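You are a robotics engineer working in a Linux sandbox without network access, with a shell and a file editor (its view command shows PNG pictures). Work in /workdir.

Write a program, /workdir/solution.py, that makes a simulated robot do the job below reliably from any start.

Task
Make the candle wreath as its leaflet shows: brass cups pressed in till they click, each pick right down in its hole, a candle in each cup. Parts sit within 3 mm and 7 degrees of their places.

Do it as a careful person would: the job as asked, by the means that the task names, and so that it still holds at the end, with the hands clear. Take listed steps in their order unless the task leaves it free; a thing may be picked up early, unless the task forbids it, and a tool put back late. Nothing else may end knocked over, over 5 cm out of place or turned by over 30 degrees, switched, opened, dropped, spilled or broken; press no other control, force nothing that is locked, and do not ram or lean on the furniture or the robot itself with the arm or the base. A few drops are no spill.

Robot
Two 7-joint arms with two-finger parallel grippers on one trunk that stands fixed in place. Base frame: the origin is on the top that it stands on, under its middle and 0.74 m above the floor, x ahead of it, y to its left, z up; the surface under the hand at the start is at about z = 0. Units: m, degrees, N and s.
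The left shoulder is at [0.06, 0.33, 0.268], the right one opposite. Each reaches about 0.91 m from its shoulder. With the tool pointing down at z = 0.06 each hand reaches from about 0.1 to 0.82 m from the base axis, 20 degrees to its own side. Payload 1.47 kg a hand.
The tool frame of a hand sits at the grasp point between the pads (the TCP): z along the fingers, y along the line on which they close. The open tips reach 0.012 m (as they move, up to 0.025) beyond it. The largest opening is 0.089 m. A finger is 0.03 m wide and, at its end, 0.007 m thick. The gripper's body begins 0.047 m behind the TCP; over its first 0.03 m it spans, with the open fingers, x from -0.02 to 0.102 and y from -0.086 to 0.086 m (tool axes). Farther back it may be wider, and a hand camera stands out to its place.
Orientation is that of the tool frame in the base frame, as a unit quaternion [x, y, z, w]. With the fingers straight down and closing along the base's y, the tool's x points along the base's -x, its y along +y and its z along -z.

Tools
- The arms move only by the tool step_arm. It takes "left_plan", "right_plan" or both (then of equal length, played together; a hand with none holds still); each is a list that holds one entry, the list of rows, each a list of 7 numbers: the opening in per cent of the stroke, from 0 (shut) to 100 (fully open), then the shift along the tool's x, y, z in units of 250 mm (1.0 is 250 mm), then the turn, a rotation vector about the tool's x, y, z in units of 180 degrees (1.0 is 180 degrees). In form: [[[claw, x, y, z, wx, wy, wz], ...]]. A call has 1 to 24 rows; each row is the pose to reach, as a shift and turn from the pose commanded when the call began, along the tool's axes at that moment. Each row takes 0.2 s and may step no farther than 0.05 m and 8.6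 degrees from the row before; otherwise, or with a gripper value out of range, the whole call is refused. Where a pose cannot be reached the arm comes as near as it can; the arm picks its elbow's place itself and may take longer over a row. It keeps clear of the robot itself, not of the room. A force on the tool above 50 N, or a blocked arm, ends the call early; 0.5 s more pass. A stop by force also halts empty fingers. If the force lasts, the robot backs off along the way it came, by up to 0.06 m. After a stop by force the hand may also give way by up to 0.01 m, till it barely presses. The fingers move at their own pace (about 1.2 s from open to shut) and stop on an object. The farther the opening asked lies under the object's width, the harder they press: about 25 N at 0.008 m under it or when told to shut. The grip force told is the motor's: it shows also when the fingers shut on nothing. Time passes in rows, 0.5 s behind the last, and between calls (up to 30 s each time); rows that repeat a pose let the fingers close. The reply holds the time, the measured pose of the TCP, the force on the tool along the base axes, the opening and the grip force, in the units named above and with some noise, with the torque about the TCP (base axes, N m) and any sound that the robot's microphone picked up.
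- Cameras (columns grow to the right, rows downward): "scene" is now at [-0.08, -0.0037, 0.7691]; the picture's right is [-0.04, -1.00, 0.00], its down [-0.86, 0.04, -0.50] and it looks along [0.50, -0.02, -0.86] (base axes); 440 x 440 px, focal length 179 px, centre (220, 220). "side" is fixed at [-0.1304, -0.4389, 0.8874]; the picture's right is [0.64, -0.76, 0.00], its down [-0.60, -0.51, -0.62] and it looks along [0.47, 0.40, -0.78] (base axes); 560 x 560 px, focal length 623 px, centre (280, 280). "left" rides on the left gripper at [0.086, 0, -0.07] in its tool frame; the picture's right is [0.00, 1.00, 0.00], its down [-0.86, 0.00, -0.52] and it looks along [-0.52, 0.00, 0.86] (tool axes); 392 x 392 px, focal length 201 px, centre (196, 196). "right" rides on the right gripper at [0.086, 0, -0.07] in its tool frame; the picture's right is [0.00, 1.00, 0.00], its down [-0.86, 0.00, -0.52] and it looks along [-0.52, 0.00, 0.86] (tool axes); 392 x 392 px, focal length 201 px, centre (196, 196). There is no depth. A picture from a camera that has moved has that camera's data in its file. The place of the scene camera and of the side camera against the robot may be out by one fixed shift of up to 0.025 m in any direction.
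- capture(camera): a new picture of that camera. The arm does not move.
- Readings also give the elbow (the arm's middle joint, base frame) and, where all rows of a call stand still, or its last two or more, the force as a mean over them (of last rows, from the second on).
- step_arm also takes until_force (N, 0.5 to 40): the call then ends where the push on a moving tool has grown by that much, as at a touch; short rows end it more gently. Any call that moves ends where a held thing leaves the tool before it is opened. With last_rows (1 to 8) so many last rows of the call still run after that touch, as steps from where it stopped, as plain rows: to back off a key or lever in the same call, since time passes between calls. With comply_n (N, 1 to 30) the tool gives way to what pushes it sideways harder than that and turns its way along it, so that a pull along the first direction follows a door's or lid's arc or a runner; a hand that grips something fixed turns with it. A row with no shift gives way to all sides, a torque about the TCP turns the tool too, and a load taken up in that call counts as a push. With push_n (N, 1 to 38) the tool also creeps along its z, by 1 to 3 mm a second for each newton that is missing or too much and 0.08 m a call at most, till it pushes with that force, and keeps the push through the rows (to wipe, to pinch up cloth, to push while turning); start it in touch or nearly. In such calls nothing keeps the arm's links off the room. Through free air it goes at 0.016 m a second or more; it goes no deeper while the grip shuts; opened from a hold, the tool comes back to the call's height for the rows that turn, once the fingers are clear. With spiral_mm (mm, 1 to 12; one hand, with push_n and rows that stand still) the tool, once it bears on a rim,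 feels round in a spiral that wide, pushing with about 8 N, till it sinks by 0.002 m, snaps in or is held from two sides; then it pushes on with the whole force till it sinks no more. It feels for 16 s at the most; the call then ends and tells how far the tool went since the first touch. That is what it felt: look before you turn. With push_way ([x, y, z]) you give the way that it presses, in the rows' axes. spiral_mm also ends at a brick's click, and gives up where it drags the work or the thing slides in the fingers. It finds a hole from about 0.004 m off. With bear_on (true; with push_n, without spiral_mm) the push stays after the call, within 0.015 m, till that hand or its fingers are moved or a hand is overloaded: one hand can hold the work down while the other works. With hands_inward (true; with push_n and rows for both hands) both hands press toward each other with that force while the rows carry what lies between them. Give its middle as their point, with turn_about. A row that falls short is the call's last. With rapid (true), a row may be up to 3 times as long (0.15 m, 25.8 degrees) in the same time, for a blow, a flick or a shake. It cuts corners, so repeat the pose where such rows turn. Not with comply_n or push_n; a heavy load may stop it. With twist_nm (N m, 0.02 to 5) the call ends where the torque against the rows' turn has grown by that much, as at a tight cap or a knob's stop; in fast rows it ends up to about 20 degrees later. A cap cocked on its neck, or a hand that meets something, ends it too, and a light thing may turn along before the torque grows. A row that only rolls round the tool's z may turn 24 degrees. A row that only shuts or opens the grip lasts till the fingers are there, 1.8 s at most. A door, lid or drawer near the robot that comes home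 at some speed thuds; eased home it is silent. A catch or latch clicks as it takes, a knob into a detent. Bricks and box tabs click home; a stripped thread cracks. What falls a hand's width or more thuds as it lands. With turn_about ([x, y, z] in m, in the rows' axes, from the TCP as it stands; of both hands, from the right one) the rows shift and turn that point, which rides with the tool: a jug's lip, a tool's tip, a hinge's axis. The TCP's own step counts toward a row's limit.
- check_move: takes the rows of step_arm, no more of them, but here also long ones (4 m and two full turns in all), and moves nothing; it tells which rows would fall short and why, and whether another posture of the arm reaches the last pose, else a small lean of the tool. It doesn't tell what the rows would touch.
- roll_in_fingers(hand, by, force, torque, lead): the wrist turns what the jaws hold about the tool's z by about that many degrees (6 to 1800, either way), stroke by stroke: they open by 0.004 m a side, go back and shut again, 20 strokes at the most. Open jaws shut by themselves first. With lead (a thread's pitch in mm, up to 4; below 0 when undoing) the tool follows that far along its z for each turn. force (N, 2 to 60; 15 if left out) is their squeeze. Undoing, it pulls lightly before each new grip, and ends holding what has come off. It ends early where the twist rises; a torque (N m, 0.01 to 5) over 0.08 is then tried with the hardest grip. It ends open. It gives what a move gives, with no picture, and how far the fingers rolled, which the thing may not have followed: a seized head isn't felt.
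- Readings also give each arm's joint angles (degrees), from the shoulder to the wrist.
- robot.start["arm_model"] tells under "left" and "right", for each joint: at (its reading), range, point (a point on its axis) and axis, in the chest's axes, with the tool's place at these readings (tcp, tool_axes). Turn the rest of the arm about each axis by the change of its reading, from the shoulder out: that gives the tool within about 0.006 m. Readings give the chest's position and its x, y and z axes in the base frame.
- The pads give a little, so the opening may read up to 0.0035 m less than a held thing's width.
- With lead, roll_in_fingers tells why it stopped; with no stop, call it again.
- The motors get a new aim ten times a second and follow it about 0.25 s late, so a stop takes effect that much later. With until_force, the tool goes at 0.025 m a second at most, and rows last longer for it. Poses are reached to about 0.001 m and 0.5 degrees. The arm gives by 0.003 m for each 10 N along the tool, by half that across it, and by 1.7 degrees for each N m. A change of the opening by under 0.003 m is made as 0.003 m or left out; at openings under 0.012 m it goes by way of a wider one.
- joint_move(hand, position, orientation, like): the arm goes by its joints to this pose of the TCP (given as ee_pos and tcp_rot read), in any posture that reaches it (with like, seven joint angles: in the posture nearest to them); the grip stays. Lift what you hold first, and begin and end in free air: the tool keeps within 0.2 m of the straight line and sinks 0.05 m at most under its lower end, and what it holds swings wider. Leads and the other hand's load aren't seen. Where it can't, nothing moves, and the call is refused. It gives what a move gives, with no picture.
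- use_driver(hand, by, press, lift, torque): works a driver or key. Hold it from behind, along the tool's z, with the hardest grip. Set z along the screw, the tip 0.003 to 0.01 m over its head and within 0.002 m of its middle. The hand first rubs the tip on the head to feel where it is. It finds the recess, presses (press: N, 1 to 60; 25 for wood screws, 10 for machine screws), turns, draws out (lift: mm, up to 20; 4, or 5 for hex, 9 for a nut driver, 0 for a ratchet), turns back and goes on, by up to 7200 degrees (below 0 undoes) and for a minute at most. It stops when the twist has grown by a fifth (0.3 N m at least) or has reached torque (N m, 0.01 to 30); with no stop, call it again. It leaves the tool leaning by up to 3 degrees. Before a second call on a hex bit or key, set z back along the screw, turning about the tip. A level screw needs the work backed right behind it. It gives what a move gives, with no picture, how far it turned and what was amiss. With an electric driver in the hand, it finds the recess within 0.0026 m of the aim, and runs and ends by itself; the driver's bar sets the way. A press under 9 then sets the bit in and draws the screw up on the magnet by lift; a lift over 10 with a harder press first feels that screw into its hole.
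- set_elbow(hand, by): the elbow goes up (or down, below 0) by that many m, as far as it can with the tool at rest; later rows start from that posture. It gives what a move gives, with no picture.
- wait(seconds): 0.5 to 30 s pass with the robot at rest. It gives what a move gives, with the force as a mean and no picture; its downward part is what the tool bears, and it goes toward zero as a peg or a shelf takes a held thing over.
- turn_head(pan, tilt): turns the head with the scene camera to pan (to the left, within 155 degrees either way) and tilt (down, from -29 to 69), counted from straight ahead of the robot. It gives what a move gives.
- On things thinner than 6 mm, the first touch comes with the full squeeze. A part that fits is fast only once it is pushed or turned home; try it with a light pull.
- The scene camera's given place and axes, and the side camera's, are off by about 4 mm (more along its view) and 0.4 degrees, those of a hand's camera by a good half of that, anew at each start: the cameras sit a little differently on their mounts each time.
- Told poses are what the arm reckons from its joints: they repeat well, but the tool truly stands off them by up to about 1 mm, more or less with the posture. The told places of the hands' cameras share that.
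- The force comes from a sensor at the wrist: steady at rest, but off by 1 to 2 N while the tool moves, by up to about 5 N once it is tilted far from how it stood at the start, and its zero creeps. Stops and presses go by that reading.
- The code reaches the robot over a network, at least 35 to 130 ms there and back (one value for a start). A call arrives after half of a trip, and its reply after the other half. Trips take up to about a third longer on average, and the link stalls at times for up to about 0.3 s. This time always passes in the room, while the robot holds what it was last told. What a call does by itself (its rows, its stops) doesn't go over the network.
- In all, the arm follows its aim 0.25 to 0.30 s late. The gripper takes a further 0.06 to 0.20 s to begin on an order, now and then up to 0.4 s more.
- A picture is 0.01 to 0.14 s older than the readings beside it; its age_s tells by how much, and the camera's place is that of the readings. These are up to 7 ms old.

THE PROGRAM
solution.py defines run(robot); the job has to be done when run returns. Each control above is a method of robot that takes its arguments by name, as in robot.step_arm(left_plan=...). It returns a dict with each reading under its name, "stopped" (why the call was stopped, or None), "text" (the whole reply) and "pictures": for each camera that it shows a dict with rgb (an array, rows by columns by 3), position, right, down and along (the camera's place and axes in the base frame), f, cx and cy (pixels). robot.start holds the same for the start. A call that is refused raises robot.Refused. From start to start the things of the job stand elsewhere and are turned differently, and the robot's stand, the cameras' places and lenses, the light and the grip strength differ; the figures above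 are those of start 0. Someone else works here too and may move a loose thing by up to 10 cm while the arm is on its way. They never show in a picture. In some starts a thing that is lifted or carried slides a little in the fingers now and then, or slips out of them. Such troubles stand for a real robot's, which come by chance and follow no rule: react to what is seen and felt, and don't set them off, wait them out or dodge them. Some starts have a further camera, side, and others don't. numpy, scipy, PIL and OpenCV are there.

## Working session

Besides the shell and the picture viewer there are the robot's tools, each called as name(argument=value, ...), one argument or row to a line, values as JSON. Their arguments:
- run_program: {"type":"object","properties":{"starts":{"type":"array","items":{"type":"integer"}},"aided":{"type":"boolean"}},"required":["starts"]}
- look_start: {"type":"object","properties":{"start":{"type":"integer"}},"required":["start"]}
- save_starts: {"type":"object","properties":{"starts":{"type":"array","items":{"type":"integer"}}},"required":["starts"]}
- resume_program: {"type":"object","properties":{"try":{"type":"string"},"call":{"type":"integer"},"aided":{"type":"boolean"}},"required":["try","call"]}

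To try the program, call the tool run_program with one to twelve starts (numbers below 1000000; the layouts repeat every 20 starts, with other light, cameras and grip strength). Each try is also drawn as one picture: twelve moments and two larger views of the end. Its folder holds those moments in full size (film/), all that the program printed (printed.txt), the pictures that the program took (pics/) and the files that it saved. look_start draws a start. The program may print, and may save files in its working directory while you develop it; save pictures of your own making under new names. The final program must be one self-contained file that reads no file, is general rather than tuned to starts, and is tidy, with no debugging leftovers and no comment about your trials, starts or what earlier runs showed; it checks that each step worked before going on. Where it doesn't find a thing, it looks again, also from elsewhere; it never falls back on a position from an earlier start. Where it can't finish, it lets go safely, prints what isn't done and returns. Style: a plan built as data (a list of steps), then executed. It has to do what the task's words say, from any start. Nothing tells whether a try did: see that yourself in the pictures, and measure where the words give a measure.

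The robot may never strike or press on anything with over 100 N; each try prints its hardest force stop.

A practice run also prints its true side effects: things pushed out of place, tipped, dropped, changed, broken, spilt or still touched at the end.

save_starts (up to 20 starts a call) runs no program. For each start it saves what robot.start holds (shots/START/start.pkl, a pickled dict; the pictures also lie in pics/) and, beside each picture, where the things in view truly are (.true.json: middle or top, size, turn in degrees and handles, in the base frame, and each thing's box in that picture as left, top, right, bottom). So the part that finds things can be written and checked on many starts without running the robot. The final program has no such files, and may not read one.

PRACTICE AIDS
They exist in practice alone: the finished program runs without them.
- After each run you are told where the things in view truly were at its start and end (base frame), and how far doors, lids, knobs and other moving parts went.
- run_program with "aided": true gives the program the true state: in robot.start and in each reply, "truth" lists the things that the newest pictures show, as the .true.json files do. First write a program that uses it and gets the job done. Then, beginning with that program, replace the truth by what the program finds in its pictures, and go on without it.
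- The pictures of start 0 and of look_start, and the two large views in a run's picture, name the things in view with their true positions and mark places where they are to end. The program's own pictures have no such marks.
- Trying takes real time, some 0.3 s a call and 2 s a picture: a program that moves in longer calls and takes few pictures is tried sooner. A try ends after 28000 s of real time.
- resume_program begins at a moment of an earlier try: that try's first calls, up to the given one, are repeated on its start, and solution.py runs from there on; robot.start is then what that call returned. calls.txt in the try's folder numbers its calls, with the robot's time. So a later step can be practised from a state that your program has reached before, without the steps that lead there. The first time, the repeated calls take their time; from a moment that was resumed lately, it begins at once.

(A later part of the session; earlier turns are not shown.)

View /workdir/v/side_x.png

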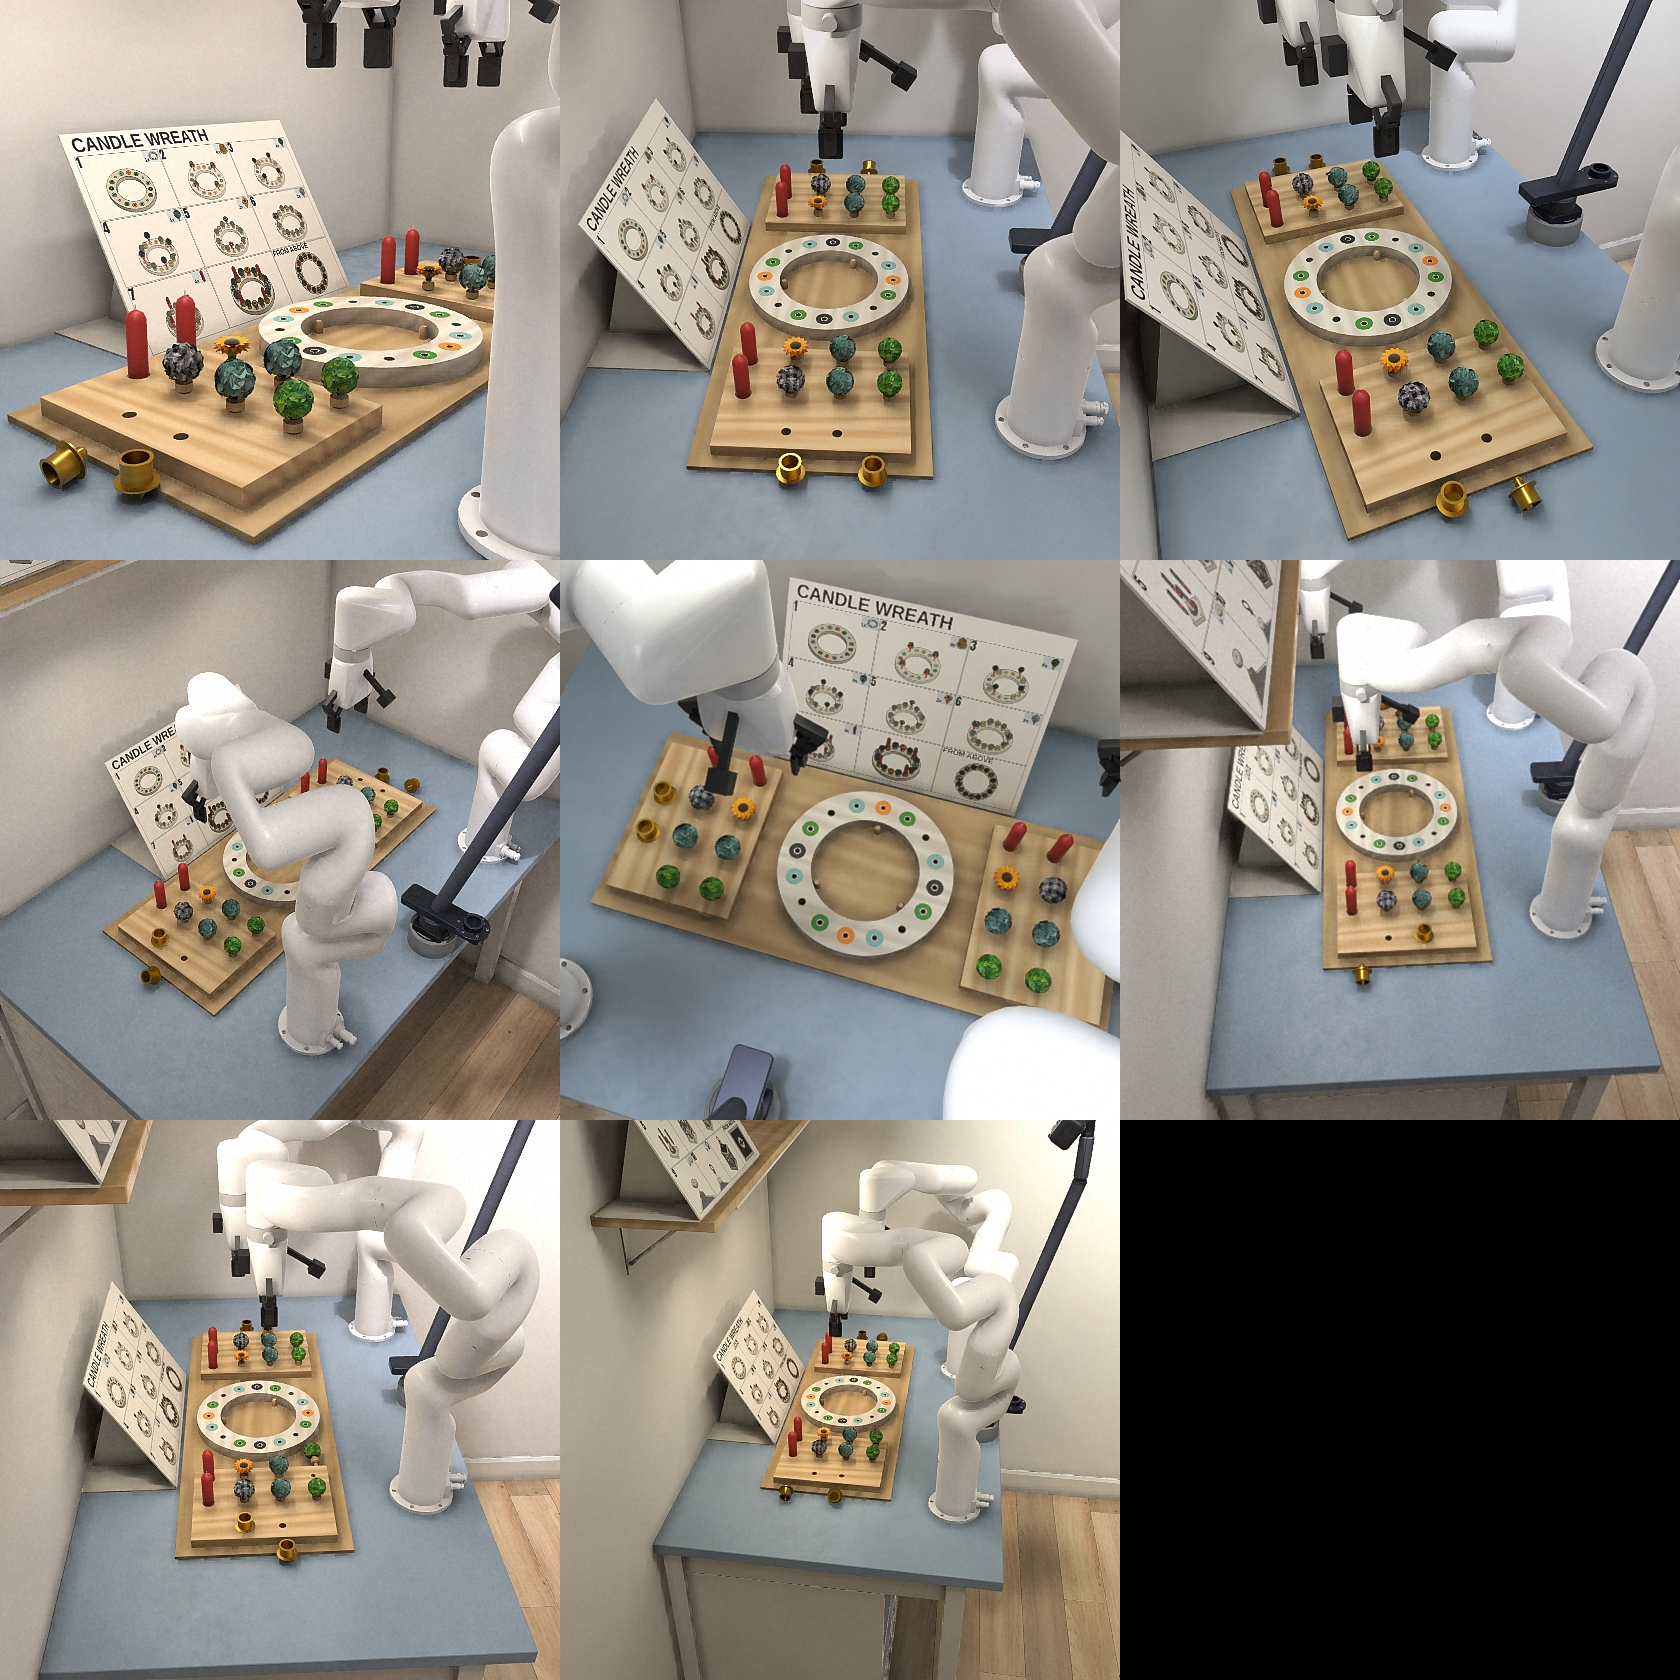

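View /workdir/v/scene_all.png

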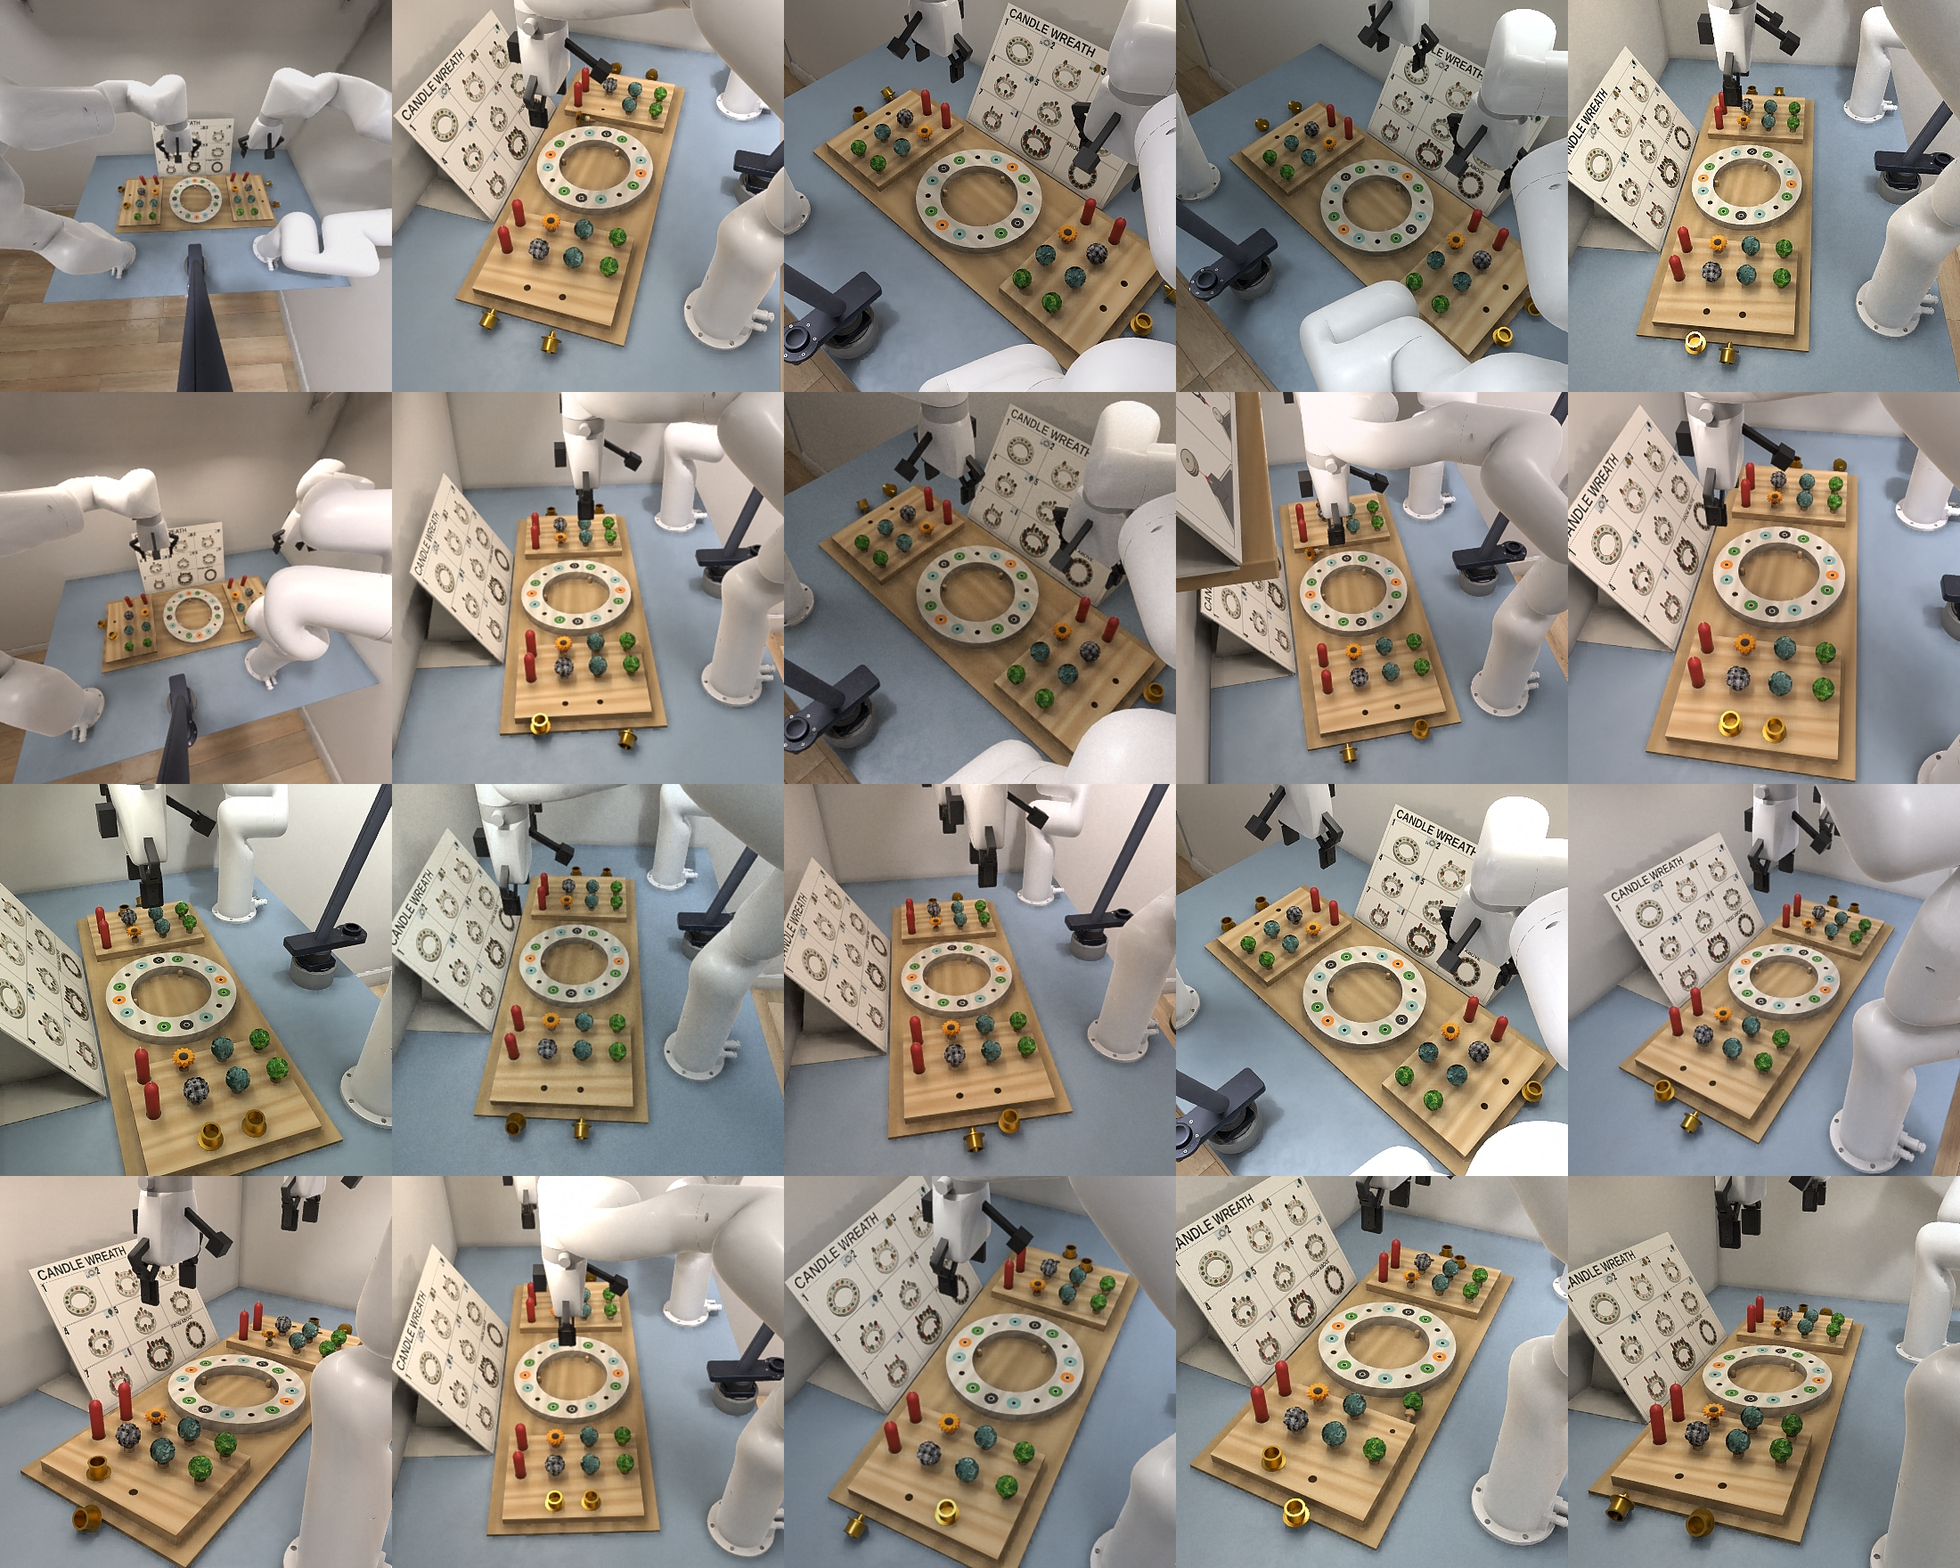

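```bash
mkdir -p /workdir/dev && cd /workdir && cat > dev/explore_base.py <<'EOF'
import numpy as np, pickle
from scipy.spatial.transform import Rotation as Rot
DOWN = np.array([[-1.,0,0],[0,1,0],[0,0,-1]])
def Rz(a): return Rot.from_euler('z',a,degrees=True).as_matrix()
def Ry(a): return Rot.from_euler('y',a,degrees=True).as_matrix()
def Rx(a): return Rot.from_euler('x',a,degrees=True).as_matrix()
CAM=np.array([0.086,0,-0.07]); ALONG=np.array([-0.518,0,0.8555])
class Arm:
    def __init__(s,robot,name):
        s.r=robot; s.n=name; s.last=robot.start; s.sync(); s.claw=100; s.log=[]
    def meas(s):
        return np.array(s.last[s.n+'_ee_pos']), Rot.from_quat(s.last[s.n+'_tcp_rot']).as_matrix()
    def sync(s): s.p,s.R=s.meas()
    def go(s,p,R=None,claw=None,step=0.04,ang=8,hold=0,**kw):
        p=np.array(p,float); R=s.R if R is None else R
        if claw is not None: s.claw=claw
        rv=Rot.from_matrix(s.R.T@R).as_rotvec()
        n=max(1,int(np.ceil(max(np.linalg.norm(p-s.p)/step,np.degrees(np.linalg.norm(rv))/ang))))
        P=[(s.p+(p-s.p)*k/n, s.R@Rot.from_rotvec(rv*k/n).as_matrix()) for k in range(1,n+1)]+[(p,R)]*hold
        while P:
            c,P=P[:20],P[20:]
            rows=[[float(s.claw)]+list(s.R.T@(q-s.p)/0.25)+list(Rot.from_matrix(s.R.T@Q).as_rotvec()/np.pi) for q,Q in c]
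            s.last=s.r.step_arm(**{s.n+'_plan':[[[float(v) for v in r] for r in rows]]},**kw)
            s.p,s.R=c[-1]
            if s.last['stopped']:
                print('STOP',s.last['stopped']); s.sync(); break
        m,M=s.meas()
        print(s.n,'t',s.last['t'],'go',p.round(4),'err mm',((m-p)*1000).round(1),'deg',np.degrees(Rot.from_matrix(M.T@R).magnitude()).round(2),'J',s.last[s.n+'_joint angles'],'F',s.last[s.n+'_ft_force'],'op',s.last[s.n+'_opening'])
        return s.last
    def look(s,target,dist,R):
        s.go(np.array(target)-R@(CAM+ALONG*dist),R,hold=1)
    def snap(s,tag):
        r=s.r.capture(camera=s.n)
        s.log.append(dict(tag=tag,pic=r['pictures'][s.n],p=r.get(s.n+'_ee_pos'),q=r.get(s.n+'_tcp_rot'),truth=r.get('truth')))
        return r
EOF
cat dev/explore_base.py > solution.py; cat >> solution.py <<'EOF'
def run(robot):
    print(robot.start.get('truth'))
    L=Arm(robot,'left'); R=Arm(robot,'right')
    C=np.array([0.33,-0.015,0.028])
    r=R.go([0.35,-0.40,0.28],DOWN)
    print(r['text']); print(r.keys(), r['pictures'].keys())
    # leaflet
    L.go([0.33,0.0,0.25],DOWN)
    for (y,z) in [(0.07,0.19),(-0.015,0.19),(-0.1,0.19),(-0.1,0.11),(-0.015,0.11),(0.07,0.11)]:
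        x=0.49+z*0.55
        L.look([x,y,z],0.2,Ry(-15)@DOWN); r=L.snap('leaf')
    print(r['text'])
    L.go([0.33,0.0,0.25],DOWN)
    for yaw in [0,-45,-90,45,90]:
        L.look(C,0.27,Rz(yaw)@DOWN); L.snap('ring')
    L.look(C,0.27,Ry(31)@DOWN); L.snap('ring')
    L.go([0.33,0.2,0.25],DOWN)
    for yaw in [0,-45,-90]:
        L.look([0.33,0.35,0.03],0.22,Rz(yaw)@DOWN); L.snap('cups')
    L.look([0.33,0.35,0.03],0.22,Ry(31)@DOWN); L.snap('cups')
    L.look([0.295,0.335,0.04],0.18,DOWN); L.snap('cups')
    L.look([0.295,0.335,0.04],0.19,Rz(-90)@Ry(-20)@DOWN); L.snap('cups')
    L.go([0.33,0.3,0.25],DOWN)
    for yaw in [0,45,90]:
        R.look([0.33,-0.42,0.02],0.2,Rz(yaw)@DOWN); R.snap('cups')
    R.look([0.33,-0.42,0.02],0.22,Ry(31)@DOWN); R.snap('cups')
    R.go([0.35,-0.40,0.28],DOWN)
    pickle.dump(L.log+R.log,open('log.pkl','wb'))
EOF
```

```text
(no output)
```

run_program(
  starts=[0],
  aided=true,
)

```text
start 0: the program ran to its end; ended at 59 s after 50 calls; force stops 0; side effects: pressed on wallx- with the arm or base; picture: runs/002_start0/film.png
truly, at the start (base frame, m): red candle middle [0.435, -0.295, 0.055], turned -90.0 degrees; boxwood pick middle [0.225, -0.295, 0.045], turned -90.0 degrees; sunflower pick middle [0.365, -0.225, 0.039], turned -90.0 degrees; eucalyptus pick middle [0.295, -0.295, 0.045], turned -90.0 degrees; red candle middle [0.435, -0.225, 0.055], turned -90.0 degrees; boxwood pick middle [0.225, -0.225, 0.045], turned -90.0 degrees; check pompom pick middle [0.365, -0.295, 0.045], turned -90.0 degrees; eucalyptus pick middle [0.295, -0.225, 0.045], turned -90.0 degrees; red candle middle [0.435, 0.265, 0.055], turned -90.0 degrees; boxwood pick middle [0.225, 0.265, 0.045], turned -90.0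 degrees; sunflower pick middle [0.365, 0.195, 0.039], turned -90.0 degrees; eucalyptus pick middle [0.295, 0.265, 0.045], turned -90.0 degrees; red candle middle [0.435, 0.195, 0.055], turned -90.0 degrees; boxwood pick middle [0.225, 0.195, 0.045], turned -90.0 degrees; check pompom pick middle [0.365, 0.265, 0.045], turned -90.0 degrees; eucalyptus pick middle [0.295, 0.195, 0.045], turned -90.0 degrees
truly, at the end (base frame, m): red candle middle [0.435, -0.295, 0.055], turned -90.0 degrees; boxwood pick middle [0.225, -0.295, 0.045], turned -90.0 degrees; sunflower pick middle [0.365, -0.225, 0.039], turned -90.0 degrees; eucalyptus pick middle [0.295, -0.295, 0.045], turned -90.0 degrees; red candle middle [0.435, -0.225, 0.055], turned -90.0 degrees; boxwood pick middle [0.225, -0.225, 0.045], turned -90.0 degrees; check pompom pick middle [0.365, -0.295, 0.045], turned -90.0 degrees; eucalyptus pick middle [0.295, -0.225, 0.045], turned -90.0 degrees; red candle middle [0.435, 0.265, 0.055], turned -90.0 degrees; boxwood pick middle [0.225, 0.265, 0.045], turned -90.0 degrees; sunflower pick middle [0.365, 0.195, 0.039], turned -90.0 degrees; eucalyptus pick middle [0.295, 0.265, 0.045], turned -90.0 degrees; red candle middle [0.435, 0.195, 0.055], turned -90.0 degrees; boxwood pick middle [0.225, 0.195, 0.045], turned -90.0 degrees; check pompom pick middle [0.365, 0.265, 0.045], turned -90.0 degrees; eucalyptus pick middle [0.295, 0.195, 0.045], turned -90.0 degrees
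30.1 go [ 0.3667 -0.015   0.1937] err mm [-0.2 -0.5 -0.3] deg 0.3 J [159.3, -62.3, -90.9, 97.0, -32.7, 94.1, -105.1] F [-0.1, 0.0, -0.1] op 0.0888
left t 32.0 go [0.33 0.2  0.25] err mm [-0.2  0.2 -0.5] deg 0.36 J [103.4, -70.3, -50.0, 140.1, -46.7, 97.1, -106.3] F [-0.1, 0.0, -0.1] op 0.0888
left t 33.8 go [0.302  0.35   0.1482] err mm [-0.3 -0.5 -0.3] deg 0.32 J [71.4, -95.8, -59.0, 159.1, -62.3, 106.1, -127.1] F [0.0, -0.2, 0.3] op 0.0888
left t 35.9 go [0.3102 0.3698 0.1482] err mm [ 0.2 -0.3 -0.5] deg 0.16 J [74.2, -103.5, -59.3, 156.6, -66.5, 114.3, -172.8] F [-0.1, 0.0, 0.1] op 0.0888
left t 37.0 go [0.33   0.378  0.1482] err mm [-16.7  -7.6   0.5] deg 37.79 J [83.4, -115.7, -56.2, 154.9, -70.2, 127.3, -175.1] F [-0.1, 0.0, -0.1] op 0.0888
left t 40.3 go [0.3669 0.35   0.1457] err mm [-6.9 20.7 -0. ] deg 37.57 J [85.0, -87.3, -76.0, 128.0, -48.2, 107.3, -100.9] F [-0.1, 0.0, 0.2] op 0.0888
left t 42.0 go [0.2878 0.335  0.124 ] err mm [ 17.9 -24.8   0. ] deg 37.45 J [74.9, -88.1, -63.9, 161.5, -64.5, 96.3, -84.3] F [-0.1, -0.1, 0.1] op 0.0888
left t 44.9 go [0.295  0.3783 0.1227] err mm [ -5.1 -37.9   0.8] deg 54.34 J [47.2, -115.5, -69.4, 172.6, -71.6, 101.6, -175.5] F [-0.2, 0.1, -0.2] op 0.0888
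left t 48.0 go [0.33 0.3  0.25] err mm [54.9 23.3 -5.4] deg 54.74 J [76.6, -55.2, -55.2, 134.3, -39.5, 89.9, -85.0] F [-0.3, 0.0, 0.1] op 0.0888
STOP stopped in row 3 (right hand): the arm was blocked; the commanded pose is now the measured one
right t 50.5 go [ 0.3124 -0.42    0.1211] err mm [ 36.6  57.8 117.8] deg 0.47 J [51.9, -54.6, -43.9, 144.7, -34.5, 82.4, -152.4] F [0.0, 0.1, 0.0] op 0.0888
STOP stopped in row 3 (right hand): the arm was blocked (forearm on something outside); the commanded pose is now the measured one
right t 53.0 go [ 0.3176 -0.4324  0.1211] err mm [22.1 54.7 87.7] deg 33.87 J [48.4, -56.0, -46.7, 149.4, -37.7, 79.5, -165.1] F [0.1, 0.2, 0.2] op 0.0888
STOP stopped in row 3 (right hand): the arm was blocked (forearm on something outside); the commanded pose is now the measured one
right t 55.5 go [ 0.33   -0.4376  0.1211] err mm [ 5.8 55.7 77.4] deg 72.76 J [47.7, -56.2, -47.6, 150.8, -39.0, 78.9, -171.1] F [0.0, 0.1, 0.4] op 0.0888
right t 57.4 go [ 0.3669 -0.42    0.1357] err mm [0.1 0.1 0.1] deg 0.23 J [88.4, -37.8, -91.5, 125.8, -33.6, 90.9, -161.4] F [-0.1, -0.5, 1.0] op 0.0888
right t 58.9 go [ 0.35 -0.4   0.28] err mm [-1.   0.1  0.2] deg 0.38 J [52.4, -57.5, -43.5, 137.4, -35.8, 91.1, -155.3] F [-0.1, -0.2, 0.2] op 0.0888
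```

```bash
cd /workdir/runs/002_start0; ls . pics film; cut -c1-900 printed.txt | head -80; head -20 calls.txt
```

```text
.:
calls.txt
film
film.png
log.pkl
pics
printed.txt
solution.py

film:
00_0s.png
01_5s.png
02_11s.png
03_18s.png
04_25s.png
05_30s.png
06_36s.png
07_42s.png
08_48s.png
09_53s.png
10_59s.png
11_59s.png

pics:
000_left.json
000_left.png
000_right.json
000_right.png
000_scene.json
000_scene.png
000_side.json
000_side.png
005_left.json
005_left.png
007_left.json
007_left.png
009_left.json
009_left.png
011_left.json
011_left.png
014_left.json
014_left.png
016_left.json
016_left.png
019_left.json
019_left.png
022_left.json
022_left.png
024_left.json
024_left.png
027_left.json
027_left.png
029_left.json
029_left.png
032_left.json
032_left.png
035_left.json
035_left.png
038_left.json
038_left.png
040_left.json
040_left.png
042_left.json
042_left.png
045_left.json
045_left.png
047_left.json
047_left.png
051_right.json
051_right.png
053_right.json
053_right.png
056_right.json
056_right.png
058_right.json
058_right.png
[{'name': 'red candle', 'centre': [0.435, -0.295, 0.055], 'size': [0.022, 0.022, 0.092], 'yaw': -90.0, 'tilt': 0, 'foot_top_z': [0.009, 0.101]}, {'name': 'boxwood pick', 'centre': [0.225, -0.295, 0.045], 'size': [0.037, 0.037, 0.067], 'yaw': -90.0, 'tilt': 0, 'foot_top_z': [0.011, 0.078]}, {'name': 'sunflower pick', 'centre': [0.365, -0.225, 0.039], 'size': [0.039, 0.039, 0.055], 'yaw': -90.0, 'tilt': 0, 'foot_top_z': [0.011, 0.066]}, {'name': 'eucalyptus pick', 'centre': [0.295, -0.295, 0.045], 'size': [0.037, 0.037, 0.067], 'yaw': -90.0, 'tilt': 0, 'foot_top_z': [0.011, 0.078]}, {'name': 'red candle', 'centre': [0.435, -0.225, 0.055], 'size': [0.022, 0.022, 0.092], 'yaw': -90.0, 'tilt': 0, 'foot_top_z': [0.009, 0.101]}, {'name': 'boxwood pick',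 'centre': [0.225, -0.225, 0.045], 'size': [0.037, 0.037, 0.067], 'yaw': -90.0, 'tilt': 0, 'foot_top_z': [0.011, 0.078]}, {'name': 'check pompom
STOP stopped in row 4 (right hand): the arm was blocked (forearm on something outside); the commanded pose is now the measured one
right t 2.4 go [ 0.35 -0.4   0.28] err mm [13.8 55.8  4.4] deg 0.41 J [59.5, -53.1, -42.5, 136.3, -32.6, 88.1, -148.4] F [-0.2, 0.2, 0.1] op 0.0888
t: 2.4
left_ee_pos: [0.3889, 0.0456, 0.276]
left_tcp_rot: [-0.001, 1.0, 0.0, 0.0]
left_ft_force: [-0.1, 0.3, 0.0]
left_torque: [-0.05, -0.01, 0.0]
left_opening: 0.0888
left_grip_force: 0.0
left_joint angles: [32.5, -8.2, 7.9, 117.9, 1.2, 70.3, -140.1]
left_elbow: [0.0638, 0.3189, 0.565]
right_ee_pos: [0.3638, -0.3442, 0.2844]
right_tcp_rot: [0.0, 1.0, 0.003, 0.002]
right_ft_force: [-0.2, 0.2, 0.1]
right_torque: [-0.02, -0.03, 0.01]
right_opening: 0.0888
right_grip_force: 0.0
right_joint angles: [59.5, -53.1, -42.5, 136.3, -32.6, 88.1, -148.4]
right_elbow: [-0.017, -0.53, 0.4749]
right joints allow a turn about the tool's z of: [360.0, -80.0]
the right forearm leant on something, up to 155 N
chest position: [-0.0, 0.0, 0.268]
chest axes: [[1.0, -0.0001, 0.0], [0.0001, 1.0, 0.0], [0.0, 0.0, 1.0]]
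head pan, tilt: [-2.6, 59.8]
hardest press of base, trunk or arm so far: 155 N
stops so far: 1
stopped in row 4 (right hand): the arm was blocked (forearm on something outside); the commanded pose is now the measured one
dict_keys(['stopped', 'text', 't', 'left_ee_pos', 'left_tcp_rot', 'left_ft_force', 'left_torque', 'left_opening', 'left_grip_force', 'left_joint angles', 'left_elbow', 'right_ee_pos', 'right_tcp_rot', 'right_ft_force', 'right_torque', 'right_opening', 'right_grip_force', 'right_joint angles', 'right_elbow', "right joints allow a turn about the tool's z of", 'the right forearm leant on something, up to 155 N', 'chest position', 'chest axes', 'head pan, tilt', 'hardest press of base, trunk or arm so far', 'stops so far', 'stopped in row 4 (right hand)', 'truth', 'pictures']) dict_keys([])
left t 3.5 go [0.33 0.   0.25] err mm [-0.2 -0.3 -0.1] deg 0.16 J [36.6, -9.2, 13.5, 122.9, 2.2, 66.1, -130.9] F [-0.4, -0.1, 0.1] op 0.0888
left t 5.5 go [0.5513 0.07   0.2831] err mm [-0.3 -0.4 -0.1] deg 0.13 J [26.3, 5.2, 4.4, 105.8, -9.4, 56.5, -145.1] F [0.1, -0.1, 0.1] op 0.0888
left t 7.0 go [ 0.5513 -0.015   0.2831] err mm [-0.8 -1.4  0. ] deg 0.18 J [31.5, 14.8, 7.8, 93.0, -12.8, 61.0, -136.1] F [0.1, 0.1, -0.1] op 0.0888
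left t 8.5 go [ 0.5513 -0.1     0.2831] err mm [-0.4 -1.6  0. ] deg 0.18 J [37.8, 27.6, 9.7, 74.5, -16.2, 68.3, -129.4] F [-0.1, 0.1, -0.1] op 0.0888
left t 10.0 go [ 0.5073 -0.1     0.2031] err mm [-0.9 -1.  -0.2] deg 0.17 J [38.6, 23.1, 10.4, 94.3, -18.6, 54.0, -122.5] F [-0.1, 0.1, -0.1] op 0.0888
left t 11.5 go [ 0.5073 -0.015   0.2031] err mm [-0.2 -0.8  0.3] deg 0.24 J [31.5, 11.7, 9.8, 110.3, -15.8, 47.6, -129.6] F [0.2, 0.0, -0.2] op 0.0888
left t 12.9 go [0.5073 0.07   0.2031] err mm [-0.2 -0.2  0.3] deg 0.24 J [25.5, 2.2, 7.3, 122.6, -12.0, 43.0, -139.4] F [0.0, -0.1, -0.1] op 0.0888
taken
left t 14.6 go [0.33 0.   0.25] err mm [-0.3 -0.8  0.6] deg 0.38 J [34.1, -9.4, 15.9, 123.0, 2.5, 65.9, -131.2] F [-0.1, -0.1, 0.0] op 0.0888
left t 16.1 go [ 0.2761 -0.015   0.189 ] err mm [-0.8 -0.1 -0.1] deg 0.2 J [37.3, -9.9, 20.1, 133.7, 3.9, 55.7, -125.0] F [0.1, 0.0, -0.2] op 0.0888
left t 18.2 go [0.2919 0.0231 0.189 ] err mm [-0.8 -0.2 -0.3] deg 0.33 J [43.3, -13.9, 9.3, 138.2, 2.8, 55.4, -174.5] F [0.0, 0.0, -0.1] op 0.0888
left t 20.4 go [0.33   0.0389 0.189 ] err mm [ 0.  -0.4 -0.7] deg 0.26 J [140.8, -68.6, -69.6, 129.7, -60.6, 91.0, -175.3] F [-0.2, 0.0, 0.0] op 0.0888
left t 24.6 go [ 0.2919 -0.0531  0.189 ] err mm [-0.3 -0.3 -0.2] deg 0.16 J [152.3, -34.9, -82.9, 122.9, -38.0, 67.4, -47.1] F [-0.1, -0.1, 0.0] op 0.0888
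left t 26.8 go [ 0.33   -0.0689  0.189 ] err mm [-0.2 -1.   0.2] deg 0.41 J [161.3, -25.2, -97.4, 116.4, -28.1, 63.3, -13.6] F [-0.4, 0.0, -0.1] op 0.0888
left t 30.1 go [ 0.3667 -0.015   0.1937] err mm [-0.2 -0.5 -0.3] deg 0.3 J [159.3, -62.3, -90.9, 97.0, -32.7, 94.1, -105.1] F [-0.1, 0.0, -0.1] op 0.0888
left t 32.0 go [0.33 0.2  0.25] err mm [-0.2  0.2 -0.5] deg 0.36 J [103.4, -70.3, -50.0, 140.1, -46.7, 97.1, -106.3] F [-0.1, 0.0, -0.1] op 0.0888
left t 33.8 go [0.302  0.35   0.1482] err mm [-0.3 -0.5 -0.3] deg 0.32 J [71.4, -95.8, -59.0, 159.1, -62.3, 106.1, -127.1] F [0.0, -0.2, 0.3] op 0.0888
left t 35.9 go [0.3102 0.3698 0.1482] err mm [ 0.2 -0.3 -0.5] deg 0.16 J [74.2, -103.5, -59.3, 156.6, -66.5, 114.3, -172.8] F [-0.1, 0.0, 0.1] op 0.0888
left t 37.0 go [0.33   0.378  0.1482] err mm [-16.7  -7.6   0.5] deg 37.79 J [83.4, -115.7, -56.2, 154.9, -70.2, 127.3, -175.1] F [-0.1, 0.0, -0.1] op 0.0888
left t 40.3 go [0.3669 0.35   0.1457] err mm [-6.9 20.7 -0. ] deg 37.57 J [85.0, -87.3, -76.0, 128.0, -48.2, 107.3, -100.9] F [-0.1, 0.0, 0.2] op 0.0888
left t 42.0 go [0.2878 0.335  0.124 ] err mm [ 17.9 -24.8   0. ] deg 37.45 J [74.9, -88.1, -63.9, 161.5, -64.5, 96.3, -84.3] F [-0.1, -0.1, 0.1] op 0.0888
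left t 44.9 go [0.295  0.3783 0.1227] err mm [ -5.1 -37.9   0.8] deg 54.34 J [47.2, -115.5, -69.4, 172.6, -71.6, 101.6, -175.5] F [-0.2, 0.1, -0.2] op 0.0888
left t 48.0 go [0.33 0.3  0.25] err mm [54.9 23.3 -5.4] deg 54.74 J [76.6, -55.2, -55.2, 134.3, -39.5, 89.9, -85.0] F [-0.3, 0.0, 0.1] op 0.0888
STOP stopped in row 3 (right hand): the arm was blocked; the commanded pose is now the measured one
right t 50.5 go [ 0.3124 -0.42    0.1211] err mm [ 36.6  57.8 117.8] deg 0.47 J [51.9, -54.6, -43.9, 144.7, -34.5, 82.4, -152.4] F [0.0, 0.1, 0.0] op 0.0888
STOP stopped in row 3 (right hand): the arm was blocked (forearm on something outside); the commanded pose is now the measured one
right t 53.0 go [ 0.3176 -0.4324  0.1211] err mm [22.1 54.7 87.7] deg 33.87 J [48.4, -56.0, -46.7, 149.4, -37.7, 79.5, -165.1] F [0.1, 0.2, 0.2] op 0.0888
STOP stopped in row 3 (right hand): the arm was blocked (forearm on something outside); the commanded pose is now the measured one
right t 55.5 go [ 0.33   -0.4376  0.1211] err mm [ 5.8 55.7 77.4] deg 72.76 J [47.7, -56.2, -47.6, 150.8, -39.0, 78.9, -171.1] F [0.0, 0.1, 0.4] op 0.0888
right t 57.4 go [ 0.3669 -0.42    0.1357] err mm [0.1 0.1 0.1] deg 0.23 J [88.4, -37.8, -91.5, 125.8, -33.6, 90.9, -161.4] F [-0.1, -0.5, 1.0] op 0.0888
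right t 58.9 go [ 0.35 -0.4   0.28] err mm [-1.   0.1  0.2] deg 0.38 J [52.4, -57.5, -43.5, 137.4, -35.8, 91.1, -155.3] F [-0.1, -0.2, 0.2] op 0.0888
1 2.4 s step_arm
2 3.5 s step_arm
3 5.5 s step_arm
4 5.5 s capture
5 7.0 s step_arm
6 7.0 s capture
7 8.5 s step_arm
8 8.5 s capture
9 10.0 s step_arm
10 10.0 s capture
11 11.5 s step_arm
12 11.5 s capture
13 12.9 s step_arm
14 13.0 s capture
15 14.6 s step_arm
16 16.1 s step_arm
17 16.2 s capture
18 18.2 s step_arm
19 18.2 s capture
20 20.4 s step_arm
```

View /workdir/runs/002_start0/film.png

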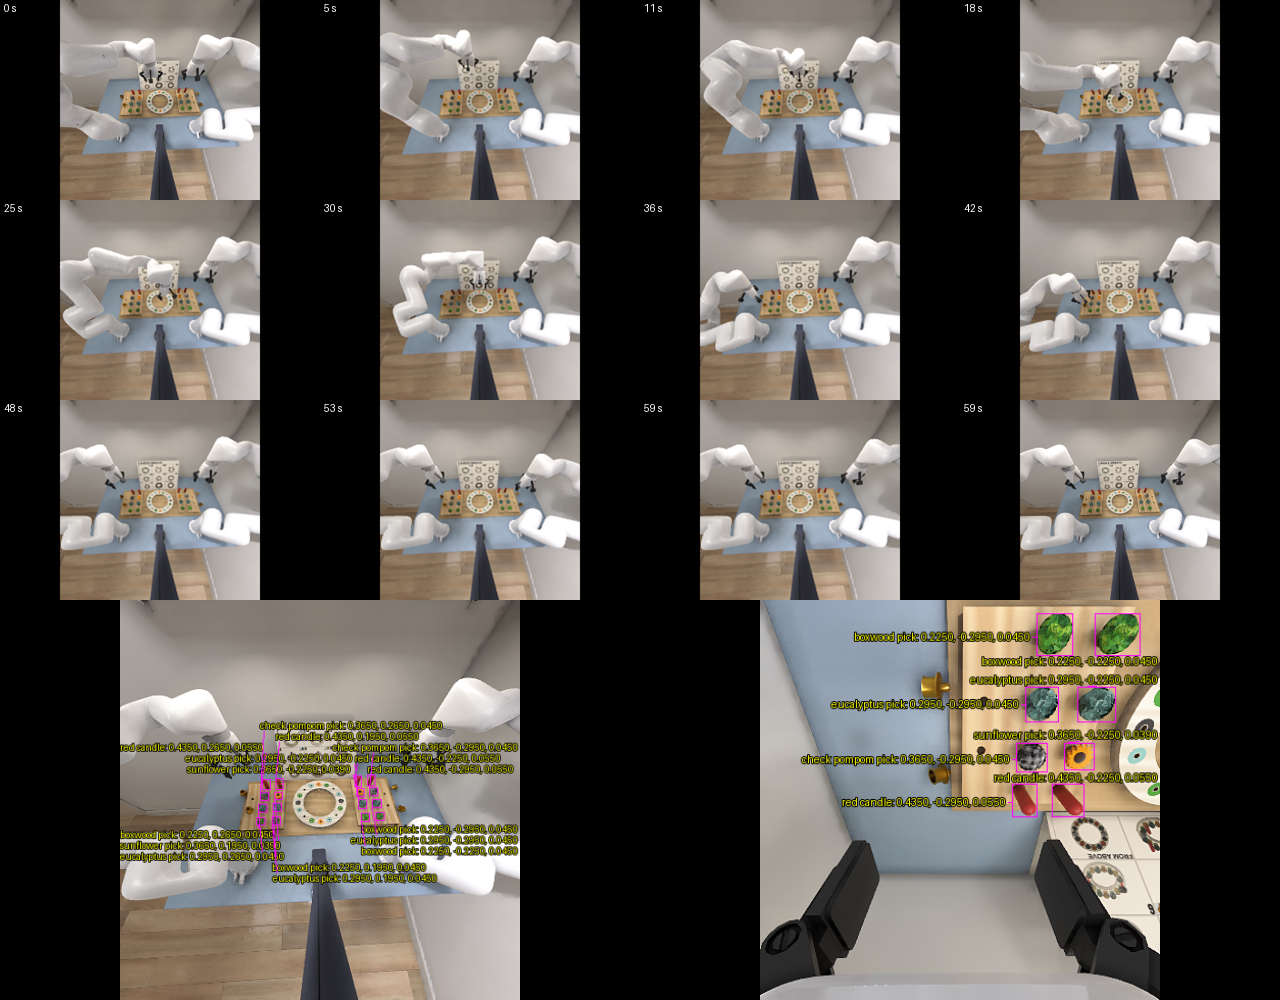

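```bash
cd /workdir; cat > dev/mont.py <<'EOF'
import sys
from PIL import Image, ImageDraw
def mont(ims,out,cols=3,size=600,rot=0,labels=None):
    rows=(len(ims)+cols-1)//cols
    W=Image.new('RGB',(cols*size,rows*size))
    for i,im in enumerate(ims):
        if isinstance(im,str): lab=im.split('/')[-1]; im=Image.open(im).convert('RGB')
        else:
            lab=str(i)
            if not isinstance(im,Image.Image): im=Image.fromarray(im)
        if labels: lab=labels[i]
        im=im.rotate(rot).resize((size,size),Image.LANCZOS)
        ImageDraw.Draw(im).text((3,3),lab,fill=(255,0,255))
        W.paste(im,((i%cols)*size,(i//cols)*size))
    W.save(out)
if __name__=='__main__':
    mont(sys.argv[5:],sys.argv[1],int(sys.argv[2]),int(sys.argv[3]),int(sys.argv[4]))
EOF
P=runs/002_start0/pics; python3 dev/mont.py v/a.png 3 560 180 $P/005_left.png $P/007_left.png $P/009_left.png $P/016_left.png $P/014_left.png $P/011_left.png
python3 dev/mont.py v/b.png 4 420 180 $P/019_left.png $P/024_left.png $P/029_left.png $P/032_left.png $P/035_left.png $P/038_left.png $P/042_left.png $P/045_left.png $P/047_left.png $P/053_right.png $P/056_right.png $P/058_right.png
```

```text
(no output)
```

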